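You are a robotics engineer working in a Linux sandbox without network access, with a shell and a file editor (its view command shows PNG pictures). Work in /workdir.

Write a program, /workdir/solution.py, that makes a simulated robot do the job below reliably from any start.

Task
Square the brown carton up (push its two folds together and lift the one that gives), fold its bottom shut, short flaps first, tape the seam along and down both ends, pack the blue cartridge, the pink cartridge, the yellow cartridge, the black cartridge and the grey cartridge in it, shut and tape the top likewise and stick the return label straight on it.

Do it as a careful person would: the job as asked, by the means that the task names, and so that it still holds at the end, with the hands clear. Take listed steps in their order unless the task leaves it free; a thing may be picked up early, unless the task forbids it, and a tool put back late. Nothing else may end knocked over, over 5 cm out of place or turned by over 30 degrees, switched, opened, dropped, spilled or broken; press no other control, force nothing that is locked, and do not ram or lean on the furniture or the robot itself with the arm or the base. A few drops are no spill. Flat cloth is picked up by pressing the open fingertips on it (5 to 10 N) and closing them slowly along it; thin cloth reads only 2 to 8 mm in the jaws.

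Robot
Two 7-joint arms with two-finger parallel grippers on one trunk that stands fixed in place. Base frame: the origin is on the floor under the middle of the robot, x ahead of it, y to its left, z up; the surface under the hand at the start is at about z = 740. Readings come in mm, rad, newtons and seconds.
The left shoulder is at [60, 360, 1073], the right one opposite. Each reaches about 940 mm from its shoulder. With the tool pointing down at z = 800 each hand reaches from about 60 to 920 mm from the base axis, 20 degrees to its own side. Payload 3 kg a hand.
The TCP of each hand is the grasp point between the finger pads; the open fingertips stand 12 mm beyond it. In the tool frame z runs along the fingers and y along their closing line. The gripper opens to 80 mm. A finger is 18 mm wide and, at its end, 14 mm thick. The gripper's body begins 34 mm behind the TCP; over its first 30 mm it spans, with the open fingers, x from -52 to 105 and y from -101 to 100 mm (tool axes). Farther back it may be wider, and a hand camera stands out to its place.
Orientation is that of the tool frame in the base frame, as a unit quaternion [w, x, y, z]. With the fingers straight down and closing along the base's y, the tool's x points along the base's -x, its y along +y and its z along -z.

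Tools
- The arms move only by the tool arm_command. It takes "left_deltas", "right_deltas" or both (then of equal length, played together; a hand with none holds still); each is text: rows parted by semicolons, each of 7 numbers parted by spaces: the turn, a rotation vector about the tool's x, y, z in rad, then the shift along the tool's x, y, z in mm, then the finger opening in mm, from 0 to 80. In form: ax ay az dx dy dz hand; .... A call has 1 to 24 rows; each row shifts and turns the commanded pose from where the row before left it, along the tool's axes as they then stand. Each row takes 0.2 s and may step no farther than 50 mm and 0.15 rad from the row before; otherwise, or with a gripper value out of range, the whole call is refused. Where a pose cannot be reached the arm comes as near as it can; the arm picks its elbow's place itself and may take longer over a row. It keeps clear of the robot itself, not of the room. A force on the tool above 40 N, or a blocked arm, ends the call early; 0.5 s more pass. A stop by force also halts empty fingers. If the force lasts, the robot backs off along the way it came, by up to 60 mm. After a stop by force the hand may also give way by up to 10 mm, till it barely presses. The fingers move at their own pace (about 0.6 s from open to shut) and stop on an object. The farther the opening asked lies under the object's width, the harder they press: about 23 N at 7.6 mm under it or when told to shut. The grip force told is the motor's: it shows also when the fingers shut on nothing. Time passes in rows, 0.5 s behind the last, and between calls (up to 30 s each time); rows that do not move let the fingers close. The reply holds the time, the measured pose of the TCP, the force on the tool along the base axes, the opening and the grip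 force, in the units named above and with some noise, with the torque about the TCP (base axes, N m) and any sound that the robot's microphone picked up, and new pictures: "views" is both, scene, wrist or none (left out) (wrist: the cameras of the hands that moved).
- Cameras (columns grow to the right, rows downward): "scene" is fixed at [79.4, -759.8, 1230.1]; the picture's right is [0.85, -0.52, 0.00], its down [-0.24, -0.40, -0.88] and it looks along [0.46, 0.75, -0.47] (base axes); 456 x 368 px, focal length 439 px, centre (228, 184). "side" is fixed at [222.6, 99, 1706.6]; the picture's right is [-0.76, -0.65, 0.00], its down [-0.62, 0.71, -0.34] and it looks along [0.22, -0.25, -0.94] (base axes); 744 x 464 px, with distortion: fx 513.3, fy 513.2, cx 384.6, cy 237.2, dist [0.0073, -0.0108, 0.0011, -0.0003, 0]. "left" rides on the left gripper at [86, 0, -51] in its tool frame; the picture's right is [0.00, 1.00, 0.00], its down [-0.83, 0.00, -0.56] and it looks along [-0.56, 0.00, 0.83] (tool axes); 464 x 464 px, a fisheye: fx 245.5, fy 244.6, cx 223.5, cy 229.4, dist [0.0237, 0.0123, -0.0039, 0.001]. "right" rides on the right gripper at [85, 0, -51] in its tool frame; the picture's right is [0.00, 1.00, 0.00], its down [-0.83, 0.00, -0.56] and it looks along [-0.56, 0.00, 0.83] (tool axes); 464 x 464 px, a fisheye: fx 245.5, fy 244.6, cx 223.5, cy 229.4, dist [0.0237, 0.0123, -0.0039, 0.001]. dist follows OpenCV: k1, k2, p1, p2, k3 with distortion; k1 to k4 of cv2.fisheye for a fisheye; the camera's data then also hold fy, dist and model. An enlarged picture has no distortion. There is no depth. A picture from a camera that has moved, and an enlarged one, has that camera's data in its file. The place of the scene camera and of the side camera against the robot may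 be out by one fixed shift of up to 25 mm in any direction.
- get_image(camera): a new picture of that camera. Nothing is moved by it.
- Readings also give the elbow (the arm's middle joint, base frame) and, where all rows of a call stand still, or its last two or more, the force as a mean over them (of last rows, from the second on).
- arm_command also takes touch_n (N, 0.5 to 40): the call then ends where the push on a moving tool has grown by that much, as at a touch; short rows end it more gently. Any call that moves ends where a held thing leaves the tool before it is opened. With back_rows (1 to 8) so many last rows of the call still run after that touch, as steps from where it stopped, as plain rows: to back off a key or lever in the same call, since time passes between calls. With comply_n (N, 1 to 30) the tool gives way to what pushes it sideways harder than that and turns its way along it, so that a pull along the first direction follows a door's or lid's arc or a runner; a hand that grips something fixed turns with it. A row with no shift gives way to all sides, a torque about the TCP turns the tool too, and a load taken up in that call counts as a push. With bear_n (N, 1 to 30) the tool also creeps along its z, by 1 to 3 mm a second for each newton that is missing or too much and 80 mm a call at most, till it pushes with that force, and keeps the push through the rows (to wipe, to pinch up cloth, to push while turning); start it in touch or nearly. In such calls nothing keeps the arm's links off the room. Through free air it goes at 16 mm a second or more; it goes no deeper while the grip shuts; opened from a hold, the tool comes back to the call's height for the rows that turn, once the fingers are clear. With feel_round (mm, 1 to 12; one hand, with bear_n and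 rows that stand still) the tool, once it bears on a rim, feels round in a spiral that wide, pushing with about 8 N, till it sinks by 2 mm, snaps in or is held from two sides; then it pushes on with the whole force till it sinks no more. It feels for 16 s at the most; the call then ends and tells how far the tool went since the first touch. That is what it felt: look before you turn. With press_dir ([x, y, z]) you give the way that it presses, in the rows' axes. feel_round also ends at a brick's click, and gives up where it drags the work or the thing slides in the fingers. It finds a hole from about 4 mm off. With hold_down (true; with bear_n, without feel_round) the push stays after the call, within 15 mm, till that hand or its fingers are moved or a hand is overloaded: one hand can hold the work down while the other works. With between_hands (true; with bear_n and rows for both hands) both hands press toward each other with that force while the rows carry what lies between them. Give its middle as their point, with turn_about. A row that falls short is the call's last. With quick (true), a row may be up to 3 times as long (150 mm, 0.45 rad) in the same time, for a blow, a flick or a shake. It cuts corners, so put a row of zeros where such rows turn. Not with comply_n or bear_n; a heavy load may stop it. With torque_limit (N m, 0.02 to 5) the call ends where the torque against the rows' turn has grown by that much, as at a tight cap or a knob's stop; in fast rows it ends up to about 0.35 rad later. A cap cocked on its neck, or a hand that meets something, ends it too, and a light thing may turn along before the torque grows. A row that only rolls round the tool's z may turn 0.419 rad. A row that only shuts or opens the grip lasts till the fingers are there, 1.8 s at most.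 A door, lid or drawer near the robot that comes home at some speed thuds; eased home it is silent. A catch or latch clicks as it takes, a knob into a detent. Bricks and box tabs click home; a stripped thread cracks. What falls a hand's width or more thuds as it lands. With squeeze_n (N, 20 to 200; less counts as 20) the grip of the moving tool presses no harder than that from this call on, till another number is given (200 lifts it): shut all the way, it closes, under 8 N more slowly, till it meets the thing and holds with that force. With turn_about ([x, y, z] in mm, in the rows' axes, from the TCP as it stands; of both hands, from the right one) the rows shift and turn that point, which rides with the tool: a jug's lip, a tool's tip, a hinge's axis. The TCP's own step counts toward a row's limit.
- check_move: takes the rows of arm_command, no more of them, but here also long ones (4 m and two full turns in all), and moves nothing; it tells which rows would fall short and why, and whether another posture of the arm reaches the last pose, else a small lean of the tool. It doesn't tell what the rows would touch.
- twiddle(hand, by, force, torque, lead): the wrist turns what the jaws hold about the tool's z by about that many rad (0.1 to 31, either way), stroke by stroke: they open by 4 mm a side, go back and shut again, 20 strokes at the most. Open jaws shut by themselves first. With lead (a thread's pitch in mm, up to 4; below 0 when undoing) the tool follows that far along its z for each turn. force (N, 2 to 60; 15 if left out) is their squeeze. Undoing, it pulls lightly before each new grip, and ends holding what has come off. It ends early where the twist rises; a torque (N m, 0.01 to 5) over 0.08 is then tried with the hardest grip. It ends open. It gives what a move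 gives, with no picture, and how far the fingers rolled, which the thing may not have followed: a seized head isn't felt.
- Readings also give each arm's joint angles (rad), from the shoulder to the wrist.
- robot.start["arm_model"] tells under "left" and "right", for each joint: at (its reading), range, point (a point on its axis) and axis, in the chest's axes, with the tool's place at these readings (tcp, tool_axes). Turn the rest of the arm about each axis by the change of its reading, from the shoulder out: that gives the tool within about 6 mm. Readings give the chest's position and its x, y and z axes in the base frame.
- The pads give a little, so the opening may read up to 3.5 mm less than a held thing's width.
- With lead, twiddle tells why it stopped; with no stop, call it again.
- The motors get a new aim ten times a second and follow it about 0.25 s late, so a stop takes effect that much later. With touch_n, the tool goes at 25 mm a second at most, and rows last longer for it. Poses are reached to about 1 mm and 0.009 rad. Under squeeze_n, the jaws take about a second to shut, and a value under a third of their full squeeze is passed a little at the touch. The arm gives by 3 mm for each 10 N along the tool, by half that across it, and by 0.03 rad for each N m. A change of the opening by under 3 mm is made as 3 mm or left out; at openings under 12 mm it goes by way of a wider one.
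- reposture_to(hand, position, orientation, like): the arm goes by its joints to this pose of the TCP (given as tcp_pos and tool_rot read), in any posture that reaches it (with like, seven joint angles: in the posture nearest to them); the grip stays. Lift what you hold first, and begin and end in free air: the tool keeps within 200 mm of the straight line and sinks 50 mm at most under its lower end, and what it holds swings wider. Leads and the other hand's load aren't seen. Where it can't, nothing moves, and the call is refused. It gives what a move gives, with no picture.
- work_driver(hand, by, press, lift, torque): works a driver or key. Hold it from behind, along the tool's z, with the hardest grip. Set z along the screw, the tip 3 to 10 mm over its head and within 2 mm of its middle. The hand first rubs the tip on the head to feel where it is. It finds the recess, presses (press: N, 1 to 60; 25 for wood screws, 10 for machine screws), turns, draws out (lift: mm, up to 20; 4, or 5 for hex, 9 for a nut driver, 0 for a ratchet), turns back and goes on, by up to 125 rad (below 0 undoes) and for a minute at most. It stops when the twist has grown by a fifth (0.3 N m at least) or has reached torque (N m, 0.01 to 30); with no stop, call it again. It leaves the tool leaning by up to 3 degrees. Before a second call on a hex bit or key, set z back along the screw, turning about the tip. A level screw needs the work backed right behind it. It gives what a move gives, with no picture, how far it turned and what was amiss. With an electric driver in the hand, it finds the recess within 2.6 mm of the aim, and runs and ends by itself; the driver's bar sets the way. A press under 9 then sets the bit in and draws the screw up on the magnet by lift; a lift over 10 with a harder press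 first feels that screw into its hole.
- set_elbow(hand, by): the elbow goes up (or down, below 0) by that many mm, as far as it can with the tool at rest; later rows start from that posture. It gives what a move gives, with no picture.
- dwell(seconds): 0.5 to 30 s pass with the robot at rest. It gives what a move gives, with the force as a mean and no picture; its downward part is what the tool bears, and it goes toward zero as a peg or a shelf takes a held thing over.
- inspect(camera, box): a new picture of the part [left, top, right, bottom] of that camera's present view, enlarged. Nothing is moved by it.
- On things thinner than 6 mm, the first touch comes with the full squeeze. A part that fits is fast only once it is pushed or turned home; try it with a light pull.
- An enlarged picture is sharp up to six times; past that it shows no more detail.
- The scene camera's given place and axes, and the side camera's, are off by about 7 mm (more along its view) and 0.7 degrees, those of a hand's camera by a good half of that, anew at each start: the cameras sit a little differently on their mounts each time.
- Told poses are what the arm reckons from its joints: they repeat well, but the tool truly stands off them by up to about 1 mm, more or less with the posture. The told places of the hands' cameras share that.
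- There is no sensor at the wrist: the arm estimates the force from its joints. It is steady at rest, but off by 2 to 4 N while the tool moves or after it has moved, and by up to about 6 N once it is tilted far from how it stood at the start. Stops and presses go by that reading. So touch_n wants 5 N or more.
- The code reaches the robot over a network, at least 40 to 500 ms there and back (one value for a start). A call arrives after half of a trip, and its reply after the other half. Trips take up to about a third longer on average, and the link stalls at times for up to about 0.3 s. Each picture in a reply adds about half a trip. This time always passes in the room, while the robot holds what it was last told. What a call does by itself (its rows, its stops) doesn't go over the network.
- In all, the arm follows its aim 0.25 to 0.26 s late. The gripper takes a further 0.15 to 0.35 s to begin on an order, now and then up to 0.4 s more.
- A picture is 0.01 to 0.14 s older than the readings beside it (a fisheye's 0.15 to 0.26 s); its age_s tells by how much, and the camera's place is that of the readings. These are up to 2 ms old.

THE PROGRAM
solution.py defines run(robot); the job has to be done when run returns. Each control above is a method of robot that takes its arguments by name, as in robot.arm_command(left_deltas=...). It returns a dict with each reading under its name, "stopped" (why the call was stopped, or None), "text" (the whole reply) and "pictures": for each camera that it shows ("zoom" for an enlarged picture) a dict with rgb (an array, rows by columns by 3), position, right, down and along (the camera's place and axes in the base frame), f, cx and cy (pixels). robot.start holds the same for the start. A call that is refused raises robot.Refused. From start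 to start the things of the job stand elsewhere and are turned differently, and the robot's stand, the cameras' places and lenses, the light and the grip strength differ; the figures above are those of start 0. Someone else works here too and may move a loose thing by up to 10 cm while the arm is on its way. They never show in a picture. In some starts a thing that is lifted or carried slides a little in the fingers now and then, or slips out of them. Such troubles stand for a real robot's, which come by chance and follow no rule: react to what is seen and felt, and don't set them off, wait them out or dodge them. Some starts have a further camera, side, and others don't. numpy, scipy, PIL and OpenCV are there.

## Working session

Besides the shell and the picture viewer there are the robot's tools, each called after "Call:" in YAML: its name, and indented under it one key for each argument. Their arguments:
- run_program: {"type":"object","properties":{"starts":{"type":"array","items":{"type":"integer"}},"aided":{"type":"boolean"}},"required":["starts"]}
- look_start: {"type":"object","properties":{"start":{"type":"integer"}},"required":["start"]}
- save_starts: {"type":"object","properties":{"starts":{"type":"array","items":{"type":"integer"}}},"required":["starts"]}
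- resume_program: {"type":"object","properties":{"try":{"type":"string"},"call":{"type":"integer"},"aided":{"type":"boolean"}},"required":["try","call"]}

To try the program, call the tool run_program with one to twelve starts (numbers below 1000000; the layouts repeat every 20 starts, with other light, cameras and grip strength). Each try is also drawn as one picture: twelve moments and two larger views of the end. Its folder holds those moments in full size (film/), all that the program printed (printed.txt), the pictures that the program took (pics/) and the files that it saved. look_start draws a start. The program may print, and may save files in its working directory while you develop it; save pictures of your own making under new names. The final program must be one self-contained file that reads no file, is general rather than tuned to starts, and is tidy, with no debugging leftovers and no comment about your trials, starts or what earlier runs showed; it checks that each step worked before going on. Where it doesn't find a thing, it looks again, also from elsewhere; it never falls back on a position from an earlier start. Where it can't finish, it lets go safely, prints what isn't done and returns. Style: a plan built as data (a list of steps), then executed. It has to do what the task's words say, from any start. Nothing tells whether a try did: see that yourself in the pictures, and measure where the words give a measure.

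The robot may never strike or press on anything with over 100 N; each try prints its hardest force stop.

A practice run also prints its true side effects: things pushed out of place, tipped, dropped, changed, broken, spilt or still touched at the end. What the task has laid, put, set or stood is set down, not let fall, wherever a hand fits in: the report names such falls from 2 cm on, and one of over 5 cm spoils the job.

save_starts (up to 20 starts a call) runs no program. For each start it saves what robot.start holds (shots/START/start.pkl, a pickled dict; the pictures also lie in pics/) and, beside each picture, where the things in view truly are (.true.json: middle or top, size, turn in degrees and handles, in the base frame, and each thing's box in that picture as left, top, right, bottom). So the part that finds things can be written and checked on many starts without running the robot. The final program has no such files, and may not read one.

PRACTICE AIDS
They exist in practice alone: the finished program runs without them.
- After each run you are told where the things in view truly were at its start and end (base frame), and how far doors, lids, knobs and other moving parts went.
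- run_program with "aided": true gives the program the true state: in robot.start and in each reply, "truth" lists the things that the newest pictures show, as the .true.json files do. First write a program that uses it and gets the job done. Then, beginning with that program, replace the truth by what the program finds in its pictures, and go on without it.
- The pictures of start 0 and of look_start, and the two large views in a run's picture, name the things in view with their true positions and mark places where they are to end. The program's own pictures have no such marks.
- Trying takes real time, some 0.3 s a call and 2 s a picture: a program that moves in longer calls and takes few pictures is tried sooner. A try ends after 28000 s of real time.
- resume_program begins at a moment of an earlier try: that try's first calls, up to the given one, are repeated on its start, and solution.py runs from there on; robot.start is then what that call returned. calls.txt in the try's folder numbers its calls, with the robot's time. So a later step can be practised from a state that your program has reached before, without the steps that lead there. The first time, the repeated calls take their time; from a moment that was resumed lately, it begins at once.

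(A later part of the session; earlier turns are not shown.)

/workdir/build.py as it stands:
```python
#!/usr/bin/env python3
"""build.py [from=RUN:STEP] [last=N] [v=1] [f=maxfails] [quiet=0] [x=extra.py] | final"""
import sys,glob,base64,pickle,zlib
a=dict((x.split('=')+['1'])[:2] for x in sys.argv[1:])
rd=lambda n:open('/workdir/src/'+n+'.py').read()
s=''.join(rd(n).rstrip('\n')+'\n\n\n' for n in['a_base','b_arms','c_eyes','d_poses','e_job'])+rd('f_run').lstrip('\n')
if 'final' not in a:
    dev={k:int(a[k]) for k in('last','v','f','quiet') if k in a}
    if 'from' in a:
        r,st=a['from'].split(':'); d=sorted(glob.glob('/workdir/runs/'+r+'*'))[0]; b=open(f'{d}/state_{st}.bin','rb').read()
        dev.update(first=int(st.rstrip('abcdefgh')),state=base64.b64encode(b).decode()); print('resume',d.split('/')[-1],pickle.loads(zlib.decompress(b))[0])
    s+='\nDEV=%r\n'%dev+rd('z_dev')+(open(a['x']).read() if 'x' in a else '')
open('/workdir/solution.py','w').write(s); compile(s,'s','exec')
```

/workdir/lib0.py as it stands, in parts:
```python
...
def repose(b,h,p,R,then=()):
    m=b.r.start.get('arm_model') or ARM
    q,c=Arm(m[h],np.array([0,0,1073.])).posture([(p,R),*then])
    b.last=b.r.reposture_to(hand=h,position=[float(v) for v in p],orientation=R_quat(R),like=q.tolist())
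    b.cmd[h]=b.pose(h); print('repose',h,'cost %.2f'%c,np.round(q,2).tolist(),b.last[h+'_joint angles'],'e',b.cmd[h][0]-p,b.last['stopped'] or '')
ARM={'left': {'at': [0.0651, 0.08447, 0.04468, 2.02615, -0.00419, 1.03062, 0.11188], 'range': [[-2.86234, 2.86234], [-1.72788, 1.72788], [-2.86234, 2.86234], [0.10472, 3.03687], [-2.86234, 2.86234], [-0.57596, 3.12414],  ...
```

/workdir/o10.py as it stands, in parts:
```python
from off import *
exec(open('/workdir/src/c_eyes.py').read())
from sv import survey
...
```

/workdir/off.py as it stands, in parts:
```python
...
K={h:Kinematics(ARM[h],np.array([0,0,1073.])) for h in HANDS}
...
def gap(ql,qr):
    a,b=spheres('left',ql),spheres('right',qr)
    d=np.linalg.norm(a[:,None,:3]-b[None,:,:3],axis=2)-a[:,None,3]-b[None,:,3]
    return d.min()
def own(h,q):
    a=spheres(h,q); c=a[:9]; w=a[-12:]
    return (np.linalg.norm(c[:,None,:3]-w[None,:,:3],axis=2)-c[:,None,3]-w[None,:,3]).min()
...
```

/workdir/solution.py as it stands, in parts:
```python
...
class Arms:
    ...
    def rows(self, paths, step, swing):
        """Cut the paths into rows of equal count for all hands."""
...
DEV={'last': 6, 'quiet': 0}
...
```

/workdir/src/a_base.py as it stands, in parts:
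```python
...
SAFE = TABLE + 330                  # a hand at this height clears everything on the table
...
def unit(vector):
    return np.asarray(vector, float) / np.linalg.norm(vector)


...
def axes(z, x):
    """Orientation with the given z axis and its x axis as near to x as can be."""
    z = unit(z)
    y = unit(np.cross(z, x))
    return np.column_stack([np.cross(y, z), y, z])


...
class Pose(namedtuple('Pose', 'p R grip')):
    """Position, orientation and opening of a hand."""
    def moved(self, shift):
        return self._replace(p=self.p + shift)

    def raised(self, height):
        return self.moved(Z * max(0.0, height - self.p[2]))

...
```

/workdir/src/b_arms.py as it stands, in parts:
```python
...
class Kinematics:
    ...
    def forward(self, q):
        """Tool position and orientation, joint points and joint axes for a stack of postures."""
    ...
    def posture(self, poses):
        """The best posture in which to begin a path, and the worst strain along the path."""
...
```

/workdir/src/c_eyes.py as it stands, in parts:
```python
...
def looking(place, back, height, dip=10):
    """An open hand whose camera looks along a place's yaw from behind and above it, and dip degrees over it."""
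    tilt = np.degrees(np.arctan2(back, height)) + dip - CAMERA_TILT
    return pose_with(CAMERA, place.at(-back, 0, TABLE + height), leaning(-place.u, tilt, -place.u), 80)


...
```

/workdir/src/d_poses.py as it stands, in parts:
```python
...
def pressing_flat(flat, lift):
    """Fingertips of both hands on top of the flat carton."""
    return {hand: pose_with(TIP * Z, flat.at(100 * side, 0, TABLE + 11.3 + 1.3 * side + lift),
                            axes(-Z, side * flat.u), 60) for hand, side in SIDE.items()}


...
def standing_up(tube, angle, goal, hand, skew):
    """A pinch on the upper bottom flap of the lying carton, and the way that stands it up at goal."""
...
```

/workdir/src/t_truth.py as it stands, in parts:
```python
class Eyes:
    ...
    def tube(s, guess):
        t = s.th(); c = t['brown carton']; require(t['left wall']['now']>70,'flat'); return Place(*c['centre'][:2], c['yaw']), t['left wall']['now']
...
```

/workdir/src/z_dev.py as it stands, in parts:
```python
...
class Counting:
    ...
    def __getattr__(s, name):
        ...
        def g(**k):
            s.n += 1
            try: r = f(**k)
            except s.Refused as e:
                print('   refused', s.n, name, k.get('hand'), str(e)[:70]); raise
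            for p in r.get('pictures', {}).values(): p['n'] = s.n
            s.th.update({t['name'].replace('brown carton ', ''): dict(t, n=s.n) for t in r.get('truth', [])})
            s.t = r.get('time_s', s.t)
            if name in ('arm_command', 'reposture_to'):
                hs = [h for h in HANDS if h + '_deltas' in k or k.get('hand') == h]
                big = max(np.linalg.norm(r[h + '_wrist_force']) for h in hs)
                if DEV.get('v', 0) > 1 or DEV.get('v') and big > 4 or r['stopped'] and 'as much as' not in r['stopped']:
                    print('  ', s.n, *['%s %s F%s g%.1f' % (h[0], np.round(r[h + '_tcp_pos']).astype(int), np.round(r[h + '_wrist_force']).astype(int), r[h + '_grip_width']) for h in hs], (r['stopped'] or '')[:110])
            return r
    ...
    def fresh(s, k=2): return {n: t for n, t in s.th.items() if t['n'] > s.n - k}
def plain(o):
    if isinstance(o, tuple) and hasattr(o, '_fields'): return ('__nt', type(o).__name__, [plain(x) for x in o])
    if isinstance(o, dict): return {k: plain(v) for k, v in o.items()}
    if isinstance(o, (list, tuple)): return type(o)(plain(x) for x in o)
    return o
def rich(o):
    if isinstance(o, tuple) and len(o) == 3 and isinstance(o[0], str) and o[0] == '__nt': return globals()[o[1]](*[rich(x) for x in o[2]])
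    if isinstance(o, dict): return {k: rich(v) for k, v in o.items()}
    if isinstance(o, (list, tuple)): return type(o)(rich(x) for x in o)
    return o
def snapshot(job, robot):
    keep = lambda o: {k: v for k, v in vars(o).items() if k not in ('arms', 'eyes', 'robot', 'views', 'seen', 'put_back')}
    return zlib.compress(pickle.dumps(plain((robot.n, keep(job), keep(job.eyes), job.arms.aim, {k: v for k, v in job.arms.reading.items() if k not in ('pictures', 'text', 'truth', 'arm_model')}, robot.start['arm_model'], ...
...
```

Call:
run_program:
  starts: [0,3,5,8]
  aided: true

```text
start 0: the program ran to its end; ended at 299 s after 152 calls; force stops 1, the hardest at 42 N; side effects: none; picture: runs/072_start0/film.png
truly, at the start (base frame, mm): brown carton middle [444.0, -182.0, 742.0], turned -102.0 degrees; blue cartridge middle [345.0, 84.0, 764.0], turned -92.0 degrees; brown carton inside top [400.0, -173.0, 818.0], turned -102.0 degrees; pink cartridge middle [400.0, 80.0, 764.0], turned -97.0 degrees; yellow cartridge middle [456.0, 77.0, 764.0], turned -93.0 degrees; black cartridge middle [512.0, 73.0, 764.0], turned -91.0 degrees; grey cartridge middle [568.0, 69.0, 764.0], turned -96.0 degrees; return label middle [496.0, 255.0, 815.0], turned -115.0 degrees; label feeder middle [526.0, 241.0, 777.0], turned -115.0 degrees; brown carton left top flap middle [534.0, -165.0, 748.0], turned to 0.0 degrees (shut 90.0, open 0.0); brown carton front top flap middle [531.0, -200.0, 742.0], turned to 0.0 degrees (shut 90.0, open 0.0); brown carton left wall middle [451.0, -148.0, 748.0], turned to 2.0 degrees (shut 90.0, open 0.0); brown carton back top flap middle [501.0, -347.0, 751.0], turned to 0.0 degrees (shut 90.0, open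 0.0); brown carton back wall middle [414.0, -329.0, 751.0], turned to 178.0 degrees (shut 90.0, open 0.0); brown carton right top flap middle [490.0, -381.0, 744.0], turned to -0.0 degrees (shut 90.0, open 0.0); brown carton left bottom flap middle [368.0, -131.0, 748.0], turned to 0.0 degrees (shut 90.0, open 0.0)
truly, at the end (base frame, mm): brown carton middle [432.0, -357.0, 742.0], turned -88.0 degrees; blue cartridge middle [345.0, 84.0, 764.0], turned -92.0 degrees; brown carton inside top [387.0, -358.0, 818.0], turned -88.0 degrees; pink cartridge middle [400.0, 80.0, 764.0], turned -97.0 degrees; yellow cartridge middle [456.0, 77.0, 764.0], turned -93.0 degrees; black cartridge middle [512.0, 73.0, 764.0], turned -91.0 degrees; grey cartridge middle [568.0, 69.0, 764.0], turned -96.0 degrees; return label middle [496.0, 255.0, 815.0], turned -115.0 degrees; brown carton back wall middle [432.0, -359.0, 895.0], turned to 91.0 degrees (shut 90.0, open 0.0); brown carton back top flap middle [521.0, -356.0, 895.0], turned to 0.0 degrees (shut 90.0, open 0.0); brown carton back bottom flap middle [343.0, -362.0, 895.0], turned to 0.0 degrees (shut 90.0, open 0.0); brown carton right wall middle [435.0, -470.0, 819.0], turned to 89.0 degrees (shut 90.0, open 0.0); brown carton right top flap middle [520.0, -466.0, 818.0], turned to 1.6 degrees (shut 90.0, open 0.0); brown carton right bottom flap middle [350.0, -472.0, 818.0], turned to -0.0 degrees (shut 90.0, open 0.0); brown carton left wall middle [428.0, -246.0, 819.0], turned to 89.0 degrees (shut 90.0, open 0.0); brown carton left top flap middle [513.0, -243.0, 819.0], turned to 0.0 degrees (shut 90.0, open 0.0)
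truly, parts that move: brown carton left top flap turns from 90 (shut) to 0 (open) degrees: 0 at the start, 0 to 0 on the way, 0 at the end; brown carton front top flap turns from 90 (shut) to 0 (open) degrees: 0 at the start, 0 to 0.2 on the way, 0.2 at the end; brown carton left wall turns from 90 (shut) to 0 (open) degrees: 2 at the start, 2 to 135 on the way, 89 at the end; brown carton back top flap turns from 90 (shut) to 0 (open) degrees: 0 at the start, 0 to 0 on the way, 0 at the end; brown carton back wall turns from 90 (shut) to 0 (open) degrees: 178 at the start, 45 to 178 on the way, 91 at the end; brown carton right top flap turns from 90 (shut) to 0 (open) degrees: -0 at the start, -0 to 4.2 on the way, 1.6 at the end; brown carton left bottom flap turns from 90 (shut) to 0 (open) degrees: 0 at the start, 0 to 0 on the way, 0 at the end; brown carton right wall turns from 90 (shut) to 0 (open) degrees: 2 at the start, 2 to 135 on the way, 89 at the end
#0 survey @0 t0
   refused 1 reposture_to left it found no way there; nothing moved
    24 gun (421 -516 -10) err -1.7 3.8 -0.4
#1 centre_flat @24 t33
    29 carton 0.77 (445 -183 -102) s1 
    41 carton 0.75 (435 -150 -90) s1 
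#2 square @41 t64
    56 carton 0.72 (435 -166 -91) s27 
#3 overfold @56 t98
   67 r [ 435 -400  905] F[1 2 0] g14.4 stopped in row 9 (right hand): the force on the tool passed its limit at 42 N (the readings are from after the
FAILED 67 [('overfold', 1117), ('move', 276)]
Could not square the carton: stopped in row 9 (right hand): the force on the tool passed its limit at 42 N (the readings are from after the stop); the commanded pose is now the measured one
#2 square @70 t134
    75 carton 0.72 (437 -225 -91) s36 
#3 overfold @75 t142
    97 carton 0.63 (433 -358 -89) s89 
#4 stand_up @97 t197
   refused 99 reposture_to left it found no way there; nothing moved
   refused 101 reposture_to left it found no way there; nothing moved
FAILED 101 [('stand_up', 1137), ('approach', 341)]
Could not stand the carton bottom up: it found no way there; nothing moved
#2 square @101 t205
    106 carton 0.64 (433 -355 -89) s88 
   refused 107 reposture_to left it found no way there; nothing moved
    114 carton 0.64 (433 -357 -89) s89 
#3 overfold @114 t227
#4 stand_up @114 t227
   refused 116 reposture_to left it found no way there; nothing moved
   refused 118 reposture_to left it found no way there; nothing moved
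FAILED 118 [('stand_up', 1137), ('approach', 341)]
Could not stand the carton bottom up: it found no way there; nothing moved
#2 square @118 t236
    123 carton 0.64 (433 -355 -89) s88 
   refused 124 reposture_to left it found no way there; nothing moved
    131 carton 0.62 (433 -357 -89) s89 
#3 overfold @131 t257
#4 stand_up @131 t257
   refused 133 reposture_to left it found no way there; nothing moved
   refused 135 reposture_to left it found no way there; nothing moved
FAILED 135 [('stand_up', 1137), ('approach', 341)]
Could not stand the carton bottom up: it found no way there; nothing moved
#2 square @135 t265
    140 carton 0.64 (433 -355 -89) s88 
   refused 141 reposture_to left it found no way there; nothing moved
    148 carton 0.63 (433 -357 -89) s89 
#3 overfold @148 t290
#4 stand_up @148 t290
   refused 150 reposture_to left it found no way there; nothing moved
   refused 152 reposture_to left it found no way there; nothing moved
FAILED 152 [('stand_up', 1137), ('approach', 341)]
it found no way there; nothing moved

start 3: the program ran to its end; ended at 110 s after 78 calls; force stops 0; side effects: none; picture: runs/072_start3/film.png
truly, at the start (base frame, mm): brown carton middle [650.0, -215.0, 742.0], turned -105.0 degrees; blue cartridge middle [564.0, 48.0, 764.0], turned -90.0 degrees; brown carton inside top [607.0, -204.0, 818.0], turned -105.0 degrees; pink cartridge middle [620.0, 46.0, 764.0], turned -95.0 degrees; yellow cartridge middle [676.0, 44.0, 764.0], turned -91.0 degrees; black cartridge middle [732.0, 42.0, 764.0], turned -89.0 degrees; grey cartridge middle [788.0, 40.0, 764.0], turned -94.0 degrees; return label middle [646.0, 187.0, 815.0], turned -84.0 degrees; label feeder middle [679.0, 191.0, 777.0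], turned -84.0 degrees; brown carton front bottom flap middle [564.0, -192.0, 742.0], turned to 0.0 degrees (shut 90.0, open 0.0); brown carton left bottom flap middle [577.0, -159.0, 748.0], turned to 0.0 degrees (shut 90.0, open 0.0); brown carton back bottom flap middle [525.0, -337.0, 751.0], turned to 0.0 degrees (shut 90.0, open 0.0); brown carton right bottom flap middle [519.0, -372.0, 744.0], turned to -0.0 degrees (shut 90.0, open 0.0); brown carton left wall middle [659.0, -181.0, 748.0], turned to 2.0 degrees (shut 90.0, open 0.0); brown carton back wall middle [610.0, -360.0, 751.0], turned to 178.0 degrees (shut 90.0, open 0.0); cartridge tray middle [676.0, 44.0, 747.0], turned -92.0 degrees
truly, at the end (base frame, mm): blue cartridge middle [564.0, 48.0, 764.0], turned -90.0 degrees; brown carton inside top [607.0, -204.0, 818.0], turned -105.0 degrees; pink cartridge middle [620.0, 46.0, 764.0], turned -95.0 degrees; yellow cartridge middle [676.0, 44.0, 764.0], turned -91.0 degrees; black cartridge middle [732.0, 42.0, 764.0], turned -89.0 degrees; grey cartridge middle [788.0, 40.0, 764.0], turned -94.0 degrees; return label middle [646.0, 187.0, 815.0], turned -84.0 degrees; brown carton right bottom flap middle [519.0, -372.0, 744.0], turned to -0.0 degrees (shut 90.0, open 0.0); brown carton back bottom flap middle [525.0, -337.0, 751.0], turned to 0.0 degrees (shut 90.0, open 0.0); brown carton right wall middle [601.0, -394.0, 744.0], turned to 2.0 degrees (shut 90.0, open 0.0); brown carton back wall middle [610.0, -360.0, 751.0], turned to 178.0 degrees (shut 90.0, open 0.0); brown carton right top flap middle [683.0, -416.0, 744.0], turned to -0.0 degrees (shut 90.0, open 0.0); brown carton back top flap middle [696.0, -383.0, 751.0], turned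 to 0.0 degrees (shut 90.0, open 0.0); brown carton front bottom flap middle [564.0, -192.0, 742.0], turned to 0.0 degrees (shut 90.0, open 0.0); brown carton left bottom flap middle [577.0, -159.0, 748.0], turned to 0.0 degrees (shut 90.0, open 0.0); label feeder middle [679.0, 191.0, 777.0], turned -84.0 degrees
truly, parts that move: brown carton front bottom flap turns from 90 (shut) to 0 (open) degrees: 0 at the start, 0 to 0 on the way, 0 at the end; brown carton left bottom flap turns from 90 (shut) to 0 (open) degrees: 0 at the start, 0 to 0 on the way, 0 at the end; brown carton back bottom flap turns from 90 (shut) to 0 (open) degrees: 0 at the start, 0 to 0 on the way, 0 at the end; brown carton right bottom flap turns from 90 (shut) to 0 (open) degrees: -0 at the start, -0 to -0 on the way, -0 at the end; brown carton left wall turns from 90 (shut) to 0 (open) degrees: 2 at the start, 2 to 2 on the way, 2 at the end; brown carton back wall turns from 90 (shut) to 0 (open) degrees: 178 at the start, 178 to 178 on the way, 178 at the end; brown carton right wall turns from 90 (shut) to 0 (open) degrees: 2 at the start, 2 to 2 on the way, 2 at the end; brown carton right top flap turns from 90 (shut) to 0 (open) degrees: -0 at the start, -0 to -0 on the way, -0 at the end
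#0 survey @0 t0
   refused 1 reposture_to left it found no way there; nothing moved
    24 gun (636 -607 3)
#1 centre_flat @24 t29
   refused 25 reposture_to left it found no way there; nothing moved
    32 carton 0.74 (651 -216 -105) s1 
   refused 33 reposture_to left it found no way there; nothing moved
   refused 36 reposture_to left it found no way there; nothing moved
FAILED 36 [('centre_flat', 1070), ('approach', 341)]
Could not slide the flat carton clear: it found no way there; nothing moved
#1 centre_flat @36 t54
    41 carton 0.73 (651 -216 -105) s1 
    46 carton 0.74 (651 -216 -105) s1 
   refused 47 reposture_to left it found no way there; nothing moved
   refused 50 reposture_to left it found no way there; nothing moved
FAILED 50 [('centre_flat', 1070), ('approach', 341)]
Could not slide the flat carton clear: it found no way there; nothing moved
#1 centre_flat @50 t73
    55 carton 0.73 (651 -216 -105) s1 
    60 carton 0.73 (651 -216 -105) s1 
   refused 61 reposture_to left it found no way there; nothing moved
   refused 64 reposture_to left it found no way there; nothing moved
FAILED 64 [('centre_flat', 1070), ('approach', 341)]
Could not slide the flat carton clear: it found no way there; nothing moved
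#1 centre_flat @64 t91
    69 carton 0.72 (651 -216 -105) s1 
    74 carton 0.74 (651 -216 -105) s2 
   refused 75 reposture_to left it found no way there; nothing moved
   refused 78 reposture_to left it found no way there; nothing moved
FAILED 78 [('centre_flat', 1070), ('approach', 341)]
Could not slide the flat carton clear: it found no way there; nothing moved
LEFT 29

start 5: the program ran to its end; ended at 41 s after 30 calls; force stops 0; side effects: none; picture: runs/072_start5/film.png
truly, at the start (base frame, mm): brown carton middle [534.0, -313.0, 742.0], turned -93.0 degrees; blue cartridge middle [394.0, -69.0, 764.0], turned -87.0 degrees; brown carton inside top [489.0, -310.0, 818.0], turned -93.0 degrees; pink cartridge middle [450.0, -68.0, 764.0], turned -92.0 degrees; yellow cartridge middle [506.0, -68.0, 764.0], turned -88.0 degrees; black cartridge middle [562.0, -67.0, 764.0], turned -86.0 degrees; grey cartridge middle [618.0, -66.0, 764.0], turned -91.0 degrees; return label middle [452.0, 94.0, 815.0], turned -101.0 degrees; label feeder middle [485.0, 87.0, 777.0], turned -101.0 degrees; brown carton back wall middle [525.0, -462.0, 751.0], turned to 178.0 degrees (shut 90.0, open 0.0); brown carton back bottom flap middle [436.0, -457.0, 751.0], turned to 0.0 degrees (shut 90.0, open 0.0); cartridge tray middle [506.0, -68.0, 747.0], turned -89.0 degrees; brown carton right wall middle [523.0, -498.0, 744.0], turned to 2.0 degrees (shut 90.0, open 0.0); brown carton right bottom flap middle [438.0, -493.0, 744.0], turned to -0.0 degrees (shut 90.0, open 0.0); brown carton front bottom flap middle [445.0, -308.0, 742.0], turned to 0.0 degrees (shut 90.0, open 0.0); brown carton back top flap middle [614.0, -468.0, 751.0],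 turned to 0.0 degrees (shut 90.0, open 0.0)
truly, at the end (base frame, mm): brown carton middle [534.0, -313.0, 742.0], turned -93.0 degrees; blue cartridge middle [394.0, -69.0, 764.0], turned -87.0 degrees; brown carton inside top [489.0, -310.0, 818.0], turned -93.0 degrees; pink cartridge middle [450.0, -68.0, 764.0], turned -92.0 degrees; yellow cartridge middle [506.0, -68.0, 764.0], turned -88.0 degrees; black cartridge middle [562.0, -67.0, 764.0], turned -86.0 degrees; grey cartridge middle [618.0, -66.0, 764.0], turned -91.0 degrees; return label middle [452.0, 94.0, 815.0], turned -101.0 degrees; brown carton back bottom flap middle [436.0, -457.0, 751.0], turned to 0.0 degrees (shut 90.0, open 0.0); brown carton back wall middle [525.0, -462.0, 751.0], turned to 178.0 degrees (shut 90.0, open 0.0); brown carton right bottom flap middle [438.0, -493.0, 744.0], turned to -0.0 degrees (shut 90.0, open 0.0); brown carton right wall middle [523.0, -498.0, 744.0], turned to 2.0 degrees (shut 90.0, open 0.0); brown carton front bottom flap middle [445.0, -308.0, 742.0], turned to 0.0 degrees (shut 90.0, open 0.0); brown carton left bottom flap middle [451.0, -273.0, 748.0], turned to 0.0 degrees (shut 90.0, open 0.0); brown carton left wall middle [536.0, -278.0, 748.0], turned to 2.0 degrees (shut 90.0, open 0.0); brown carton back top flap middle [614.0, -468.0, 751.0], turned to 0.0 degrees (shut 90.0, open 0.0)
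truly, parts that move: brown carton back wall turns from 90 (shut) to 0 (open) degrees: 178 at the start, 178 to 178 on the way, 178 at the end; brown carton back bottom flap turns from 90 (shut) to 0 (open) degrees: 0 at the start, 0 to 0 on the way, 0 at the end; brown carton right wall turns from 90 (shut) to 0 (open) degrees: 2 at the start, 2 to 2 on the way, 2 at the end; brown carton right bottom flap turns from 90 (shut) to 0 (open) degrees: -0 at the start, -0 to -0 on the way, -0 at the end; brown carton front bottom flap turns from 90 (shut) to 0 (open) degrees: 0 at the start, 0 to 0 on the way, 0 at the end; brown carton back top flap turns from 90 (shut) to 0 (open) degrees: 0 at the start, 0 to 0 on the way, 0 at the end; brown carton left wall turns from 90 (shut) to 0 (open) degrees: 2 at the start, 2 to 2 on the way, 2 at the end; brown carton left bottom flap turns from 90 (shut) to 0 (open) degrees: 0 at the start, 0 to 0 on the way, 0 at the end
#0 survey @0 t0
    20 gun (427 -669 -28)
#1 centre_flat @20 t27
   refused 21 reposture_to left it found no way there; nothing moved
   refused 24 reposture_to left it found no way there; nothing moved
FAILED 24 [('centre_flat', 1066), ('look', 1021)]
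Could not slide the flat carton clear: it found no way there; nothing moved
#1 centre_flat @24 t39
   refused 25 reposture_to left it found no way there; nothing moved
   refused 26 reposture_to left it found no way there; nothing moved
FAILED 26 [('centre_flat', 1066), ('look', 1021)]
Could not slide the flat carton clear: it found no way there; nothing moved
#1 centre_flat @26 t39
   refused 27 reposture_to left it found no way there; nothing moved
   refused 28 reposture_to left it found no way there; nothing moved
FAILED 28 [('centre_flat', 1066), ('look', 1021)]
Could not slide the flat carton clear: it found no way there; nothing moved
#1 centre_flat @28 t39
   refused 29 reposture_to left it found no way there; nothing moved
   refused 30 reposture_to left it found no way there; nothing moved
FAILED 30 [('centre_flat', 1066), ('look', 1021)]
Could not slide the flat carton clear: it found no way there; nothing moved
LEFT 29

start 8: the program ran to its end; ended at 225 s after 126 calls; force stops 0; side effects: none; picture: runs/072_start8/film.png
truly, at the start (base frame, mm): brown carton middle [465.0, -238.0, 742.0], turned -118.0 degrees; blue cartridge middle [440.0, -8.0, 764.0], turned -87.0 degrees; brown carton inside top [426.0, -217.0, 818.0], turned -118.0 degrees; pink cartridge middle [496.0, -7.0, 764.0], turned -92.0 degrees; yellow cartridge middle [552.0, -6.0, 764.0], turned -88.0 degrees; black cartridge middle [608.0, -4.0, 764.0], turned -86.0 degrees; grey cartridge middle [664.0, -3.0, 764.0], turned -91.0 degrees; return label middle [408.0, 146.0, 815.0], turned -94.0 degrees; brown carton back top flap middle [473.0, -412.0, 751.0], turned to 0.0 degrees (shut 90.0, open 0.0); brown carton front top flap middle [544.0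, -279.0, 742.0], turned to 0.0 degrees (shut 90.0, open 0.0); brown carton left top flap middle [557.0, -247.0, 748.0], turned to 0.0 degrees (shut 90.0, open 0.0); brown carton back wall middle [395.0, -370.0, 751.0], turned to 178.0 degrees (shut 90.0, open 0.0); carton leaflet middle [759.0, -382.0, 873.0], turned -99.0 degrees; brown carton left wall middle [482.0, -207.0, 748.0], turned to 2.0 degrees (shut 90.0, open 0.0); brown carton back bottom flap middle [316.0, -328.0, 751.0], turned to 0.0 degrees (shut 90.0, open 0.0); label feeder middle [441.0, 144.0, 777.0], turned -94.0 degrees
truly, at the end (base frame, mm): brown carton middle [437.0, -399.0, 742.0], turned -91.0 degrees; blue cartridge middle [440.0, -8.0, 764.0], turned -87.0 degrees; brown carton inside top [392.0, -399.0, 818.0], turned -91.0 degrees; pink cartridge middle [496.0, -7.0, 764.0], turned -92.0 degrees; yellow cartridge middle [552.0, -6.0, 764.0], turned -88.0 degrees; black cartridge middle [608.0, -4.0, 764.0], turned -86.0 degrees; grey cartridge middle [664.0, -3.0, 764.0], turned -91.0 degrees; return label middle [408.0, 146.0, 815.0], turned -94.0 degrees; brown carton back wall middle [437.0, -406.0, 895.0], turned to 92.6 degrees (shut 90.0, open 0.0); brown carton back top flap middle [526.0, -407.0, 895.0], turned to 0.0 degrees (shut 90.0, open 0.0); brown carton back bottom flap middle [348.0, -405.0, 895.0], turned to 0.0 degrees (shut 90.0, open 0.0); brown carton right wall middle [436.0, -515.0, 819.0], turned to 87.4 degrees (shut 90.0, open 0.0); brown carton right top flap middle [521.0, -515.0, 818.0], turned to -0.0 degrees (shut 90.0, open 0.0); brown carton left wall middle [438.0, -291.0, 819.0], turned to 87.4 degrees (shut 90.0, open 0.0); brown carton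 left top flap middle [523.0, -292.0, 819.0], turned to 0.0 degrees (shut 90.0, open 0.0); brown carton right bottom flap middle [351.0, -514.0, 818.0], turned to -0.0 degrees (shut 90.0, open 0.0)
truly, parts that move: brown carton back top flap turns from 90 (shut) to 0 (open) degrees: 0 at the start, 0 to 0 on the way, 0 at the end; brown carton front top flap turns from 90 (shut) to 0 (open) degrees: 0 at the start, 0 to 0.2 on the way, 0.2 at the end; brown carton left top flap turns from 90 (shut) to 0 (open) degrees: 0 at the start, 0 to 0 on the way, 0 at the end; brown carton back wall turns from 90 (shut) to 0 (open) degrees: 178 at the start, 45 to 178 on the way, 92.6 at the end; brown carton left wall turns from 90 (shut) to 0 (open) degrees: 2 at the start, 2 to 91.6 on the way, 87.4 at the end; brown carton back bottom flap turns from 90 (shut) to 0 (open) degrees: 0 at the start, 0 to 0 on the way, 0 at the end; brown carton front bottom flap turns from 90 (shut) to 0 (open) degrees: 0 at the start, 0 to 0.1 on the way, 0.1 at the end; brown carton left bottom flap turns from 90 (shut) to 0 (open) degrees: 0 at the start, 0 to 0 on the way, 0 at the end
#0 survey @0 t0
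    20 gun NOT FOUND
    24 gun (357 -653 10) err 0.7 0.8 -0.4
    29 gun (357 -652 10) err 0.4 0.9 -0.4
#1 centre_flat @29 t42
    35 carton 0.81 (465 -237 -118) s1 err -0.7 -0.8 0.1 | wall ? 
    47 carton 0.75 (435 -234 -90) s1 err -0.7 -0.7 -0.1 | wall ? 
#2 square @47 t69
    62 carton 0.72 (436 -251 -90) s29 err -0.8 0.2 -0.3 | wall 29 
#3 overfold @62 t102
    84 carton 0.73 (437 -398 -91) s87 err -0.7 -0.2 0.5 | wall 87 
#4 stand_up @84 t155
   refused 85 reposture_to right it found no way there; nothing moved
FAILED 85 [('stand_up', 1136), ('park', 325)]
Could not stand the carton bottom up: it found no way there; nothing moved
#2 square @87 t163
    92 carton 0.69 (438 -398 -90) s88 err -0.8 0.6 0.6 | wall 87 
    97 carton 0.72 (437 -399 -91) s87 err -0.4 -0.1 0.4 | wall 87 
#3 overfold @97 t175
#4 stand_up @97 t175
   refused 98 reposture_to right it found no way there; nothing moved
FAILED 98 [('stand_up', 1136), ('park', 325)]
Could not stand the carton bottom up: it found no way there; nothing moved
#2 square @100 t184
    105 carton 0.69 (438 -399 -90) s88 err -0.2 0.7 0.7 | wall 87 
    110 carton 0.73 (437 -398 -91) s87 err -0.6 -0.1 0.4 | wall 87 
#3 overfold @110 t196
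#4 stand_up @110 t196
   refused 111 reposture_to right it found no way there; nothing moved
FAILED 111 [('stand_up', 1136), ('park', 325)]
Could not stand the carton bottom up: it found no way there; nothing moved
#2 square @113 t204
    118 carton 0.69 (438 -399 -90) s88 err -0.4 0.7 0.6 | wall 87 
    123 carton 0.72 (437 -399 -91) s87 err -0.4 0.0 0.5 | wall 87 
#3 overfold @123 t217
#4 stand_up @123 t217
   refused 124 reposture_to right it found no way there; nothing moved
FAILED 124 [('stand_up', 1136), ('park', 325)]
Could not stand the carton bottom up: it found no way there; nothing moved
LEFT 26
```

```bash
cd /workdir && cat > o11.py <<'EOF'
from off import *
exec(open('/workdir/src/c_eyes.py').read())
import zlib
exec(open('/workdir/src/z_dev.py').read().split('def plain')[1].join(['def plain','']).split('def snapshot')[0])
def st(run,k): return rich(pickle.loads(zlib.decompress(open(f'runs/{run}/state_{k}.bin','rb').read())))
def rep(h,q0,qo,path):
    q1,c=K[h].posture(path); qs=np.linspace(q0,q1,30); p=K[h].forward(qs)[0]; d=unit(p[-1]-p[0]); dev=np.linalg.norm(np.cross(p-p[0],d),axis=1).max()
    g=[gap(q,qo) if h=='left' else gap(qo,q) for q in qs]
    print(h,'q0',np.array(q0),'q1',q1,'strain %.1f dev %d sink %d gap %d end %d own %d'%(c,dev,min(p[0,2],p[-1,2])-p[:,2].min(),min(g),g[-1],min(own(h,q) for q in qs)),p[0].round(),p[-1].round())
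J=lambda r,h:r[h+'_joint angles']
n,js,es,aim,r,model,seen=st('072_start8',4)
rep('right',J(r,'right'),J(r,'left'),[Pose(K['right'].points[0]*[1,1.15,0]+[400,0,SAFE+20],axes(-Z,-X),80)])
print(K['right'].low,K['right'].high)
for k in('1','1a'):
    n,js,es,aim,r,model,seen=st('072_start5',k); spot=js['carton'].middle
    for swing in (0,15,30,45): rep('left',J(r,'left'),J(r,'right'),[looking(spot._replace(yaw=-(90 - swing) - 15), 230, 510 - swing)])
n,js,es,aim,r,model,seen=st('072_start0','4a'); 
n,js,es,aim,r,model,seen=st('072_start0','2a'); tube=js['carton']
pinch, way = standing_up(tube.place, tube.shear, js['spot'], 'left', 30); ready = pinch.moved(-45 * pinch.R[:, 2])
n,js,es,aim,r,model,seen=st('072_start0','2b'); tube=js['carton']
pinch, way = standing_up(tube.place, tube.shear, js['spot'], 'left', 30); ready = pinch.moved(-45 * pinch.R[:, 2])
rep('left',J(r,'left'),J(r,'right'),[ready.raised(SAFE),*way])
n,js,es,aim,r,model,seen=st('072_start3','1a'); flat=js['carton'].middle
rep('left',J(r,'left'),J(r,'right'),[pressing_flat(flat,15)['left'].raised(SAFE)])
rep('left',J(r,'left'),J(r,'right'),[pressing_flat(flat,15)['left']])
EOF
python3 o11.py
```

```text
right q0 [-0.54 -0.55  0.02  2.28  0.01  1.41 -1.83] q1 [-0.14 -0.46  0.    2.49  0.    1.11 -0.13] strain 0.0 dev 11 sink 0 gap 37 end 37 own 234 [ 398. -548. 1200.] [ 460. -414. 1090.]
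[-2.86 -1.73 -2.86  0.1  -2.86 -0.58 -3.65] [2.86 1.73 2.86 3.04 2.86 3.12 2.08]
left q0 [0.33 0.68 0.05 0.89 0.19 2.08 0.42] q1 [ 0.85  0.69  0.06  0.81 -0.03  1.61 -0.94] strain 19.0 dev 23 sink 0 gap 11 end 21 own 472 [ 627.  100. 1131.] [ 531. -206. 1171.]
left q0 [0.33 0.68 0.05 0.89 0.19 2.08 0.42] q1 [ 0.88  0.7   0.05  0.79 -0.02  1.62 -0.65] strain 9.2 dev 25 sink 0 gap 23 end 28 own 472 [ 627.  100. 1131.] [ 511. -222. 1170.]
left q0 [0.33 0.68 0.05 0.89 0.19 2.08 0.42] q1 [ 0.96  0.84 -0.01  0.54  0.02  1.73 -0.36] strain 1.2 dev 32 sink 0 gap 8 end 8 own 472 [ 627.  100. 1131.] [ 491. -250. 1170.]
left q0 [0.33 0.68 0.05 0.89 0.19 2.08 0.42] q1 [ 1.01  0.7  -0.01  0.82  0.01  1.58 -0.05] strain 0.0 dev 34 sink 0 gap 7 end 7 own 472 [ 627.  100. 1131.] [ 459. -267. 1158.]
left q0 [-0.12 -0.46 -0.01  2.48 -0.    1.11 -0.14] q1 [ 0.85  0.69  0.06  0.81 -0.03  1.61 -0.94] strain 19.0 dev 136 sink 0 gap 110 end 110 own 234 [ 460.  414. 1090.] [ 531. -206. 1171.]
left q0 [-0.12 -0.46 -0.01  2.48 -0.    1.11 -0.14] q1 [ 0.88  0.7   0.05  0.79 -0.02  1.62 -0.65] strain 9.2 dev 143 sink 0 gap 87 end 87 own 234 [ 460.  414. 1090.] [ 511. -222. 1170.]
left q0 [-0.12 -0.46 -0.01  2.48 -0.    1.11 -0.14] q1 [ 0.96  0.84 -0.01  0.54  0.02  1.73 -0.36] strain 1.2 dev 171 sink 0 gap 55 end 55 own 234 [ 460.  414. 1090.] [ 491. -250. 1170.]
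left q0 [-0.12 -0.46 -0.01  2.48 -0.    1.11 -0.14] q1 [ 1.01  0.7  -0.01  0.82  0.01  1.58 -0.05] strain 0.0 dev 159 sink 0 gap 25 end 25 own 234 [ 460.  414. 1090.] [ 459. -267. 1158.]
left q0 [-0.12 -0.46 -0.01  2.48  0.    1.11 -0.13] q1 [ 1.55  0.31 -0.11  2.04 -2.02  1.12  0.89] strain 0.1 dev 161 sink 0 gap 47 end 47 own 234 [ 460.  414. 1090.] [ 276. -291. 1070.]
left q0 [-0.13 -0.45 -0.01  2.48  0.    1.11 -0.13] q1 [ 0.71  0.93  0.09  0.68 -0.08  1.53 -1.07] strain 11.9 dev 138 sink 0 gap 160 end 160 own 234 [ 460.  414. 1090.] [ 631. -169. 1060.]
left q0 [-0.13 -0.45 -0.01  2.48  0.    1.11 -0.13] q1 [ 0.75  1.28  0.    0.76 -0.    1.09 -1.09] strain 3.8 dev 175 sink 0 gap 212 end 212 own 234 [ 460.  414. 1090.] [ 646. -181.  779.]
```

View /workdir/runs/072_start0/film.png

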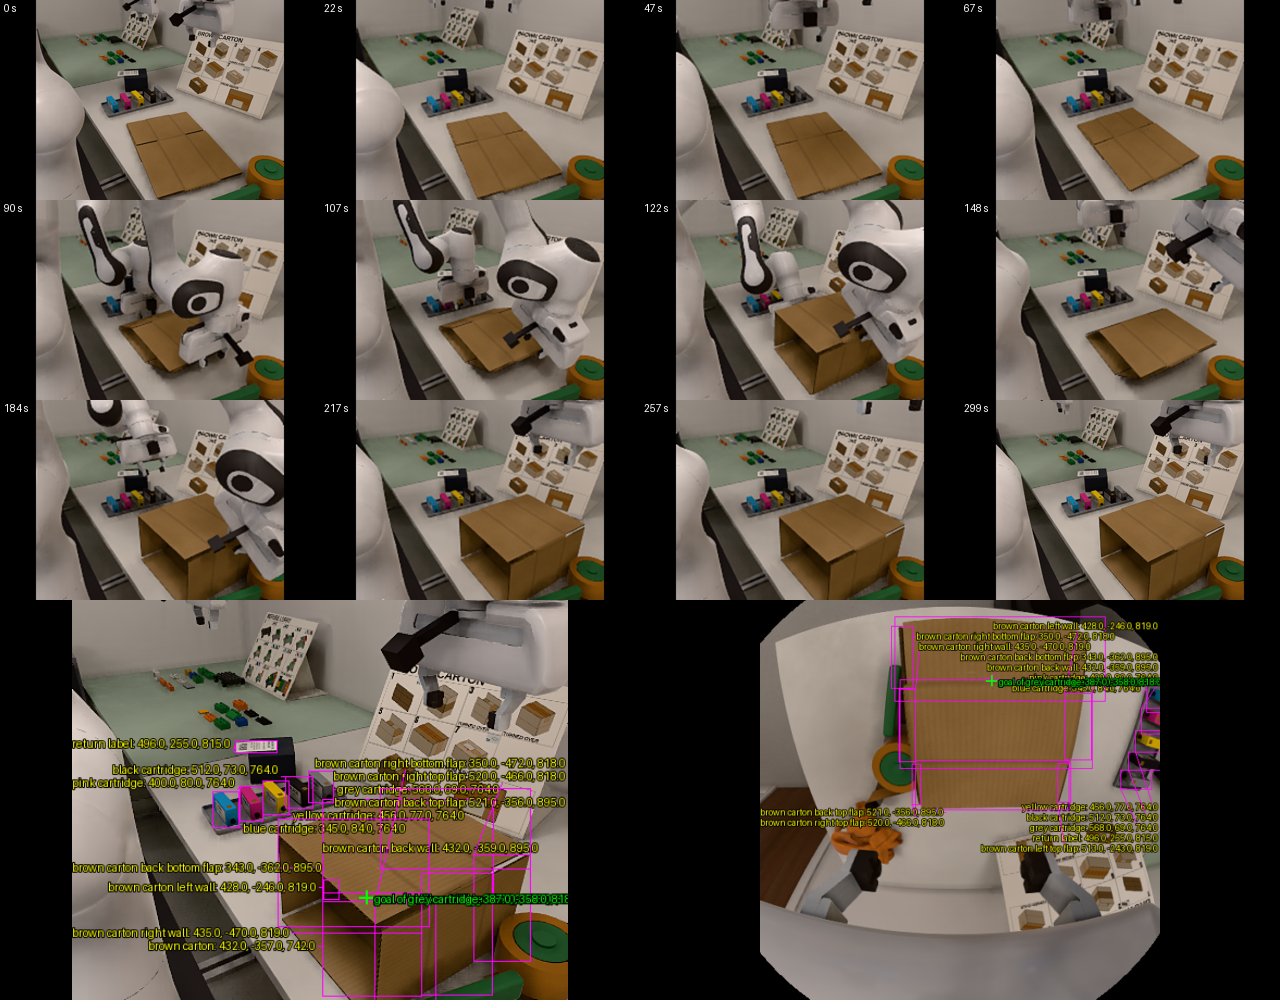

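```bash
cd /workdir && sed -n 55,72p runs/072_start0/calls.txt | tr '\n' ';'; ./build.py from=072_start0:3 last=3 v=2 f=0 quiet=0; grep -n "def astride_fold" -A8 src/d_poses.py
```

```text
55 99.2 s get_image;56 101.6 s reposture_to;57 103.8 s reposture_to;58 107.0 s arm_command;59 108.8 s arm_command;60 110.2 s arm_command;61 115.8 s arm_command;62 118.9 s arm_command;63 120.5 s arm_command;64 122.1 s arm_command;65 124.1 s arm_command;66 126.6 s arm_command;67 128.3 s arm_command;68 132.4 s reposture_to;69 134.0 s reposture_to;70 137.3 s reposture_to;71 140.2 s reposture_to;72 142.0 s arm_command;resume 072_start0 56
27:def astride_fold(flat, crease, angle, press, grip=16):
28-    """The right fingers astride the raised fold, whose wall is hinged at u = crease."""
29-    steep = np.interp(angle, [25, 55], [72, 60])
30-    inset = 16 / sin(steep) if angle < steep else 16 * (sin(steep) + cos(steep) * cos(angle) / sin(angle))
31-    u = crease + (WIDTH - press) * cos(angle) + CARD * sin(angle) - inset
32-    roof = flat.at(u, 0, TABLE + 2 * CARD + (WIDTH - press) * sin(angle))
33-    return pose_with((0, grip / 2, TIP), roof, leaning(flat.u, 90 - steep, -flat.w), grip)
34-
35-
```

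```bash
cd /workdir && python3 - <<'EOF'
s=open('build.py').read()
s=s.replace("open('/workdir/solution.py'","if 'chunk' in a: s=s.replace('len(rows[hand]), 24)','len(rows[hand]), %s)'%a['chunk']).replace('[i:i + 24]','[i:i + %s]'%a['chunk'])\nopen('/workdir/solution.py'")
open('build.py','w').write(s)
s=open('src/z_dev.py').read()
s=s.replace("""                if DEV.get('v', 0) > 1 or""","""                if DEV.get('v', 0) > 2:
                    t = {t['name'].replace('brown carton ', ''): t for t in s._r.get_image(camera='scene')['truth']}; s.n += 1
                    print('      T', t.get('brown carton', {}).get('centre'), t.get('brown carton', {}).get('tilt'), [(n[:2], v['now']) for n, v in t.items() if 'wall' in n][:1])
                if DEV.get('v', 0) > 1 or""")
open('src/z_dev.py','w').write(s)
EOF
./build.py from=072_start0:3 last=3 v=3 f=0 chunk=6
```

```text
resume 072_start0 56
```

Call:
resume_program:
  try: "072_start0"
  call: 56
  aided: true

```text
start 0: the program ran to its end; ended at 180 s after 71 calls; force stops 1, the hardest at 40 N; side effects: none; picture: runs/073_start0/film.png
truly, at the start (base frame, mm): brown carton middle [444.0, -182.0, 742.0], turned -102.0 degrees; blue cartridge middle [345.0, 84.0, 764.0], turned -92.0 degrees; brown carton inside top [400.0, -173.0, 818.0], turned -102.0 degrees; pink cartridge middle [400.0, 80.0, 764.0], turned -97.0 degrees; yellow cartridge middle [456.0, 77.0, 764.0], turned -93.0 degrees; black cartridge middle [512.0, 73.0, 764.0], turned -91.0 degrees; grey cartridge middle [568.0, 69.0, 764.0], turned -96.0 degrees; return label middle [496.0, 255.0, 815.0], turned -115.0 degrees; label feeder middle [526.0, 241.0, 777.0], turned -115.0 degrees; brown carton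 left top flap middle [534.0, -165.0, 748.0], turned to 0.0 degrees (shut 90.0, open 0.0); brown carton front top flap middle [531.0, -200.0, 742.0], turned to 0.0 degrees (shut 90.0, open 0.0); brown carton left wall middle [451.0, -148.0, 748.0], turned to 2.0 degrees (shut 90.0, open 0.0); brown carton back top flap middle [501.0, -347.0, 751.0], turned to 0.0 degrees (shut 90.0, open 0.0); brown carton back wall middle [414.0, -329.0, 751.0], turned to 178.0 degrees (shut 90.0, open 0.0); brown carton right top flap middle [490.0, -381.0, 744.0], turned to -0.0 degrees (shut 90.0, open 0.0); brown carton left bottom flap middle [368.0, -131.0, 748.0], turned to 0.0 degrees (shut 90.0, open 0.0)
truly, at the end (base frame, mm): blue cartridge middle [345.0, 84.0, 764.0], turned -92.0 degrees; brown carton inside top [393.0, -310.0, 818.0], turned -88.0 degrees; pink cartridge middle [400.0, 80.0, 764.0], turned -97.0 degrees; yellow cartridge middle [456.0, 77.0, 764.0], turned -93.0 degrees; black cartridge middle [512.0, 73.0, 764.0], turned -91.0 degrees; grey cartridge middle [568.0, 69.0, 764.0], turned -96.0 degrees; return label middle [496.0, 255.0, 815.0], turned -115.0 degrees; brown carton back wall middle [443.0, -444.0, 809.0], turned to 155.0 degrees (shut 90.0, open 0.0); brown carton back bottom flap middle [354.0, -448.0, 809.0], turned to 0.0 degrees (shut 90.0, open 0.0); brown carton left wall middle [436.0, -266.0, 777.0], turned to 25.0 degrees (shut 90.0, open 0.0); brown carton left top flap middle [521.0, -263.0, 777.0], turned to 0.0 degrees (shut 90.0, open 0.0); brown carton back top flap middle [531.0, -441.0, 809.0], turned to 0.0 degrees (shut 90.0, open 0.0); brown carton left bottom flap middle [351.0, -269.0, 777.0], turned to 0.0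 degrees (shut 90.0, open 0.0); brown carton right wall middle [444.0, -487.0, 774.0], turned to 25.0 degrees (shut 90.0, open 0.0); brown carton right bottom flap middle [359.0, -490.0, 774.0], turned to -0.0 degrees (shut 90.0, open 0.0); brown carton right top flap middle [529.0, -484.0, 774.0], turned to 0.1 degrees (shut 90.0, open 0.0)
truly, parts that move: brown carton left top flap turns from 90 (shut) to 0 (open) degrees: 0 at the start, 0 to 0 on the way, 0 at the end; brown carton front top flap turns from 90 (shut) to 0 (open) degrees: 0 at the start, 0 to 0.1 on the way, 0.1 at the end; brown carton left wall turns from 90 (shut) to 0 (open) degrees: 2 at the start, 2 to 68.5 on the way, 25 at the end; brown carton back top flap turns from 90 (shut) to 0 (open) degrees: 0 at the start, 0 to 0 on the way, 0 at the end; brown carton back wall turns from 90 (shut) to 0 (open) degrees: 178 at the start, 111.5 to 178 on the way, 155 at the end; brown carton right top flap turns from 90 (shut) to 0 (open) degrees: -0 at the start, -0 to 0.1 on the way, 0.1 at the end; brown carton left bottom flap turns from 90 (shut) to 0 (open) degrees: 0 at the start, 0 to 0 on the way, 0 at the end; brown carton right wall turns from 90 (shut) to 0 (open) degrees: 2 at the start, 2 to 68.5 on the way, 25 at the end
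 [ 396 -465 1199] F[ 0  0 -1] g80.0 
    119 carton 0.72 (439 -308 -88) s24 
      T None None [('ba', 155.0)]
   121 l [ 441 -233 1185] F[1 2 0] g80.0 
      T None None [('ba', 155.0)]
   123 r [ 404 -516 1199] F[ 0  0 -1] g80.0 
      T None None [('ba', 155.0)]
   125 l [ 441 -234 1185] F[-1  2  0] g80.0 r [ 404 -516 1199] F[ 0  1 -1] g80.0 
    127 carton 0.72 (439 -308 -88) s24 
FAILED 127 [('overfold', 1121), ('require', 44)]
the walls sprang back
                                                                                                                                                                                                                                                                                                                                                                                                                                                                                                                                                                                                                                                                                                                                                                                                                                                                                                                                                                                                                                                                                                                                                                                                                                                                                                                                                                                                                                                                                                                                                                                                                                                                                                                                                                                                                                                                                                                                                                                                                     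                                                           
END t178 [(3, 'the walls sprang back')]
```

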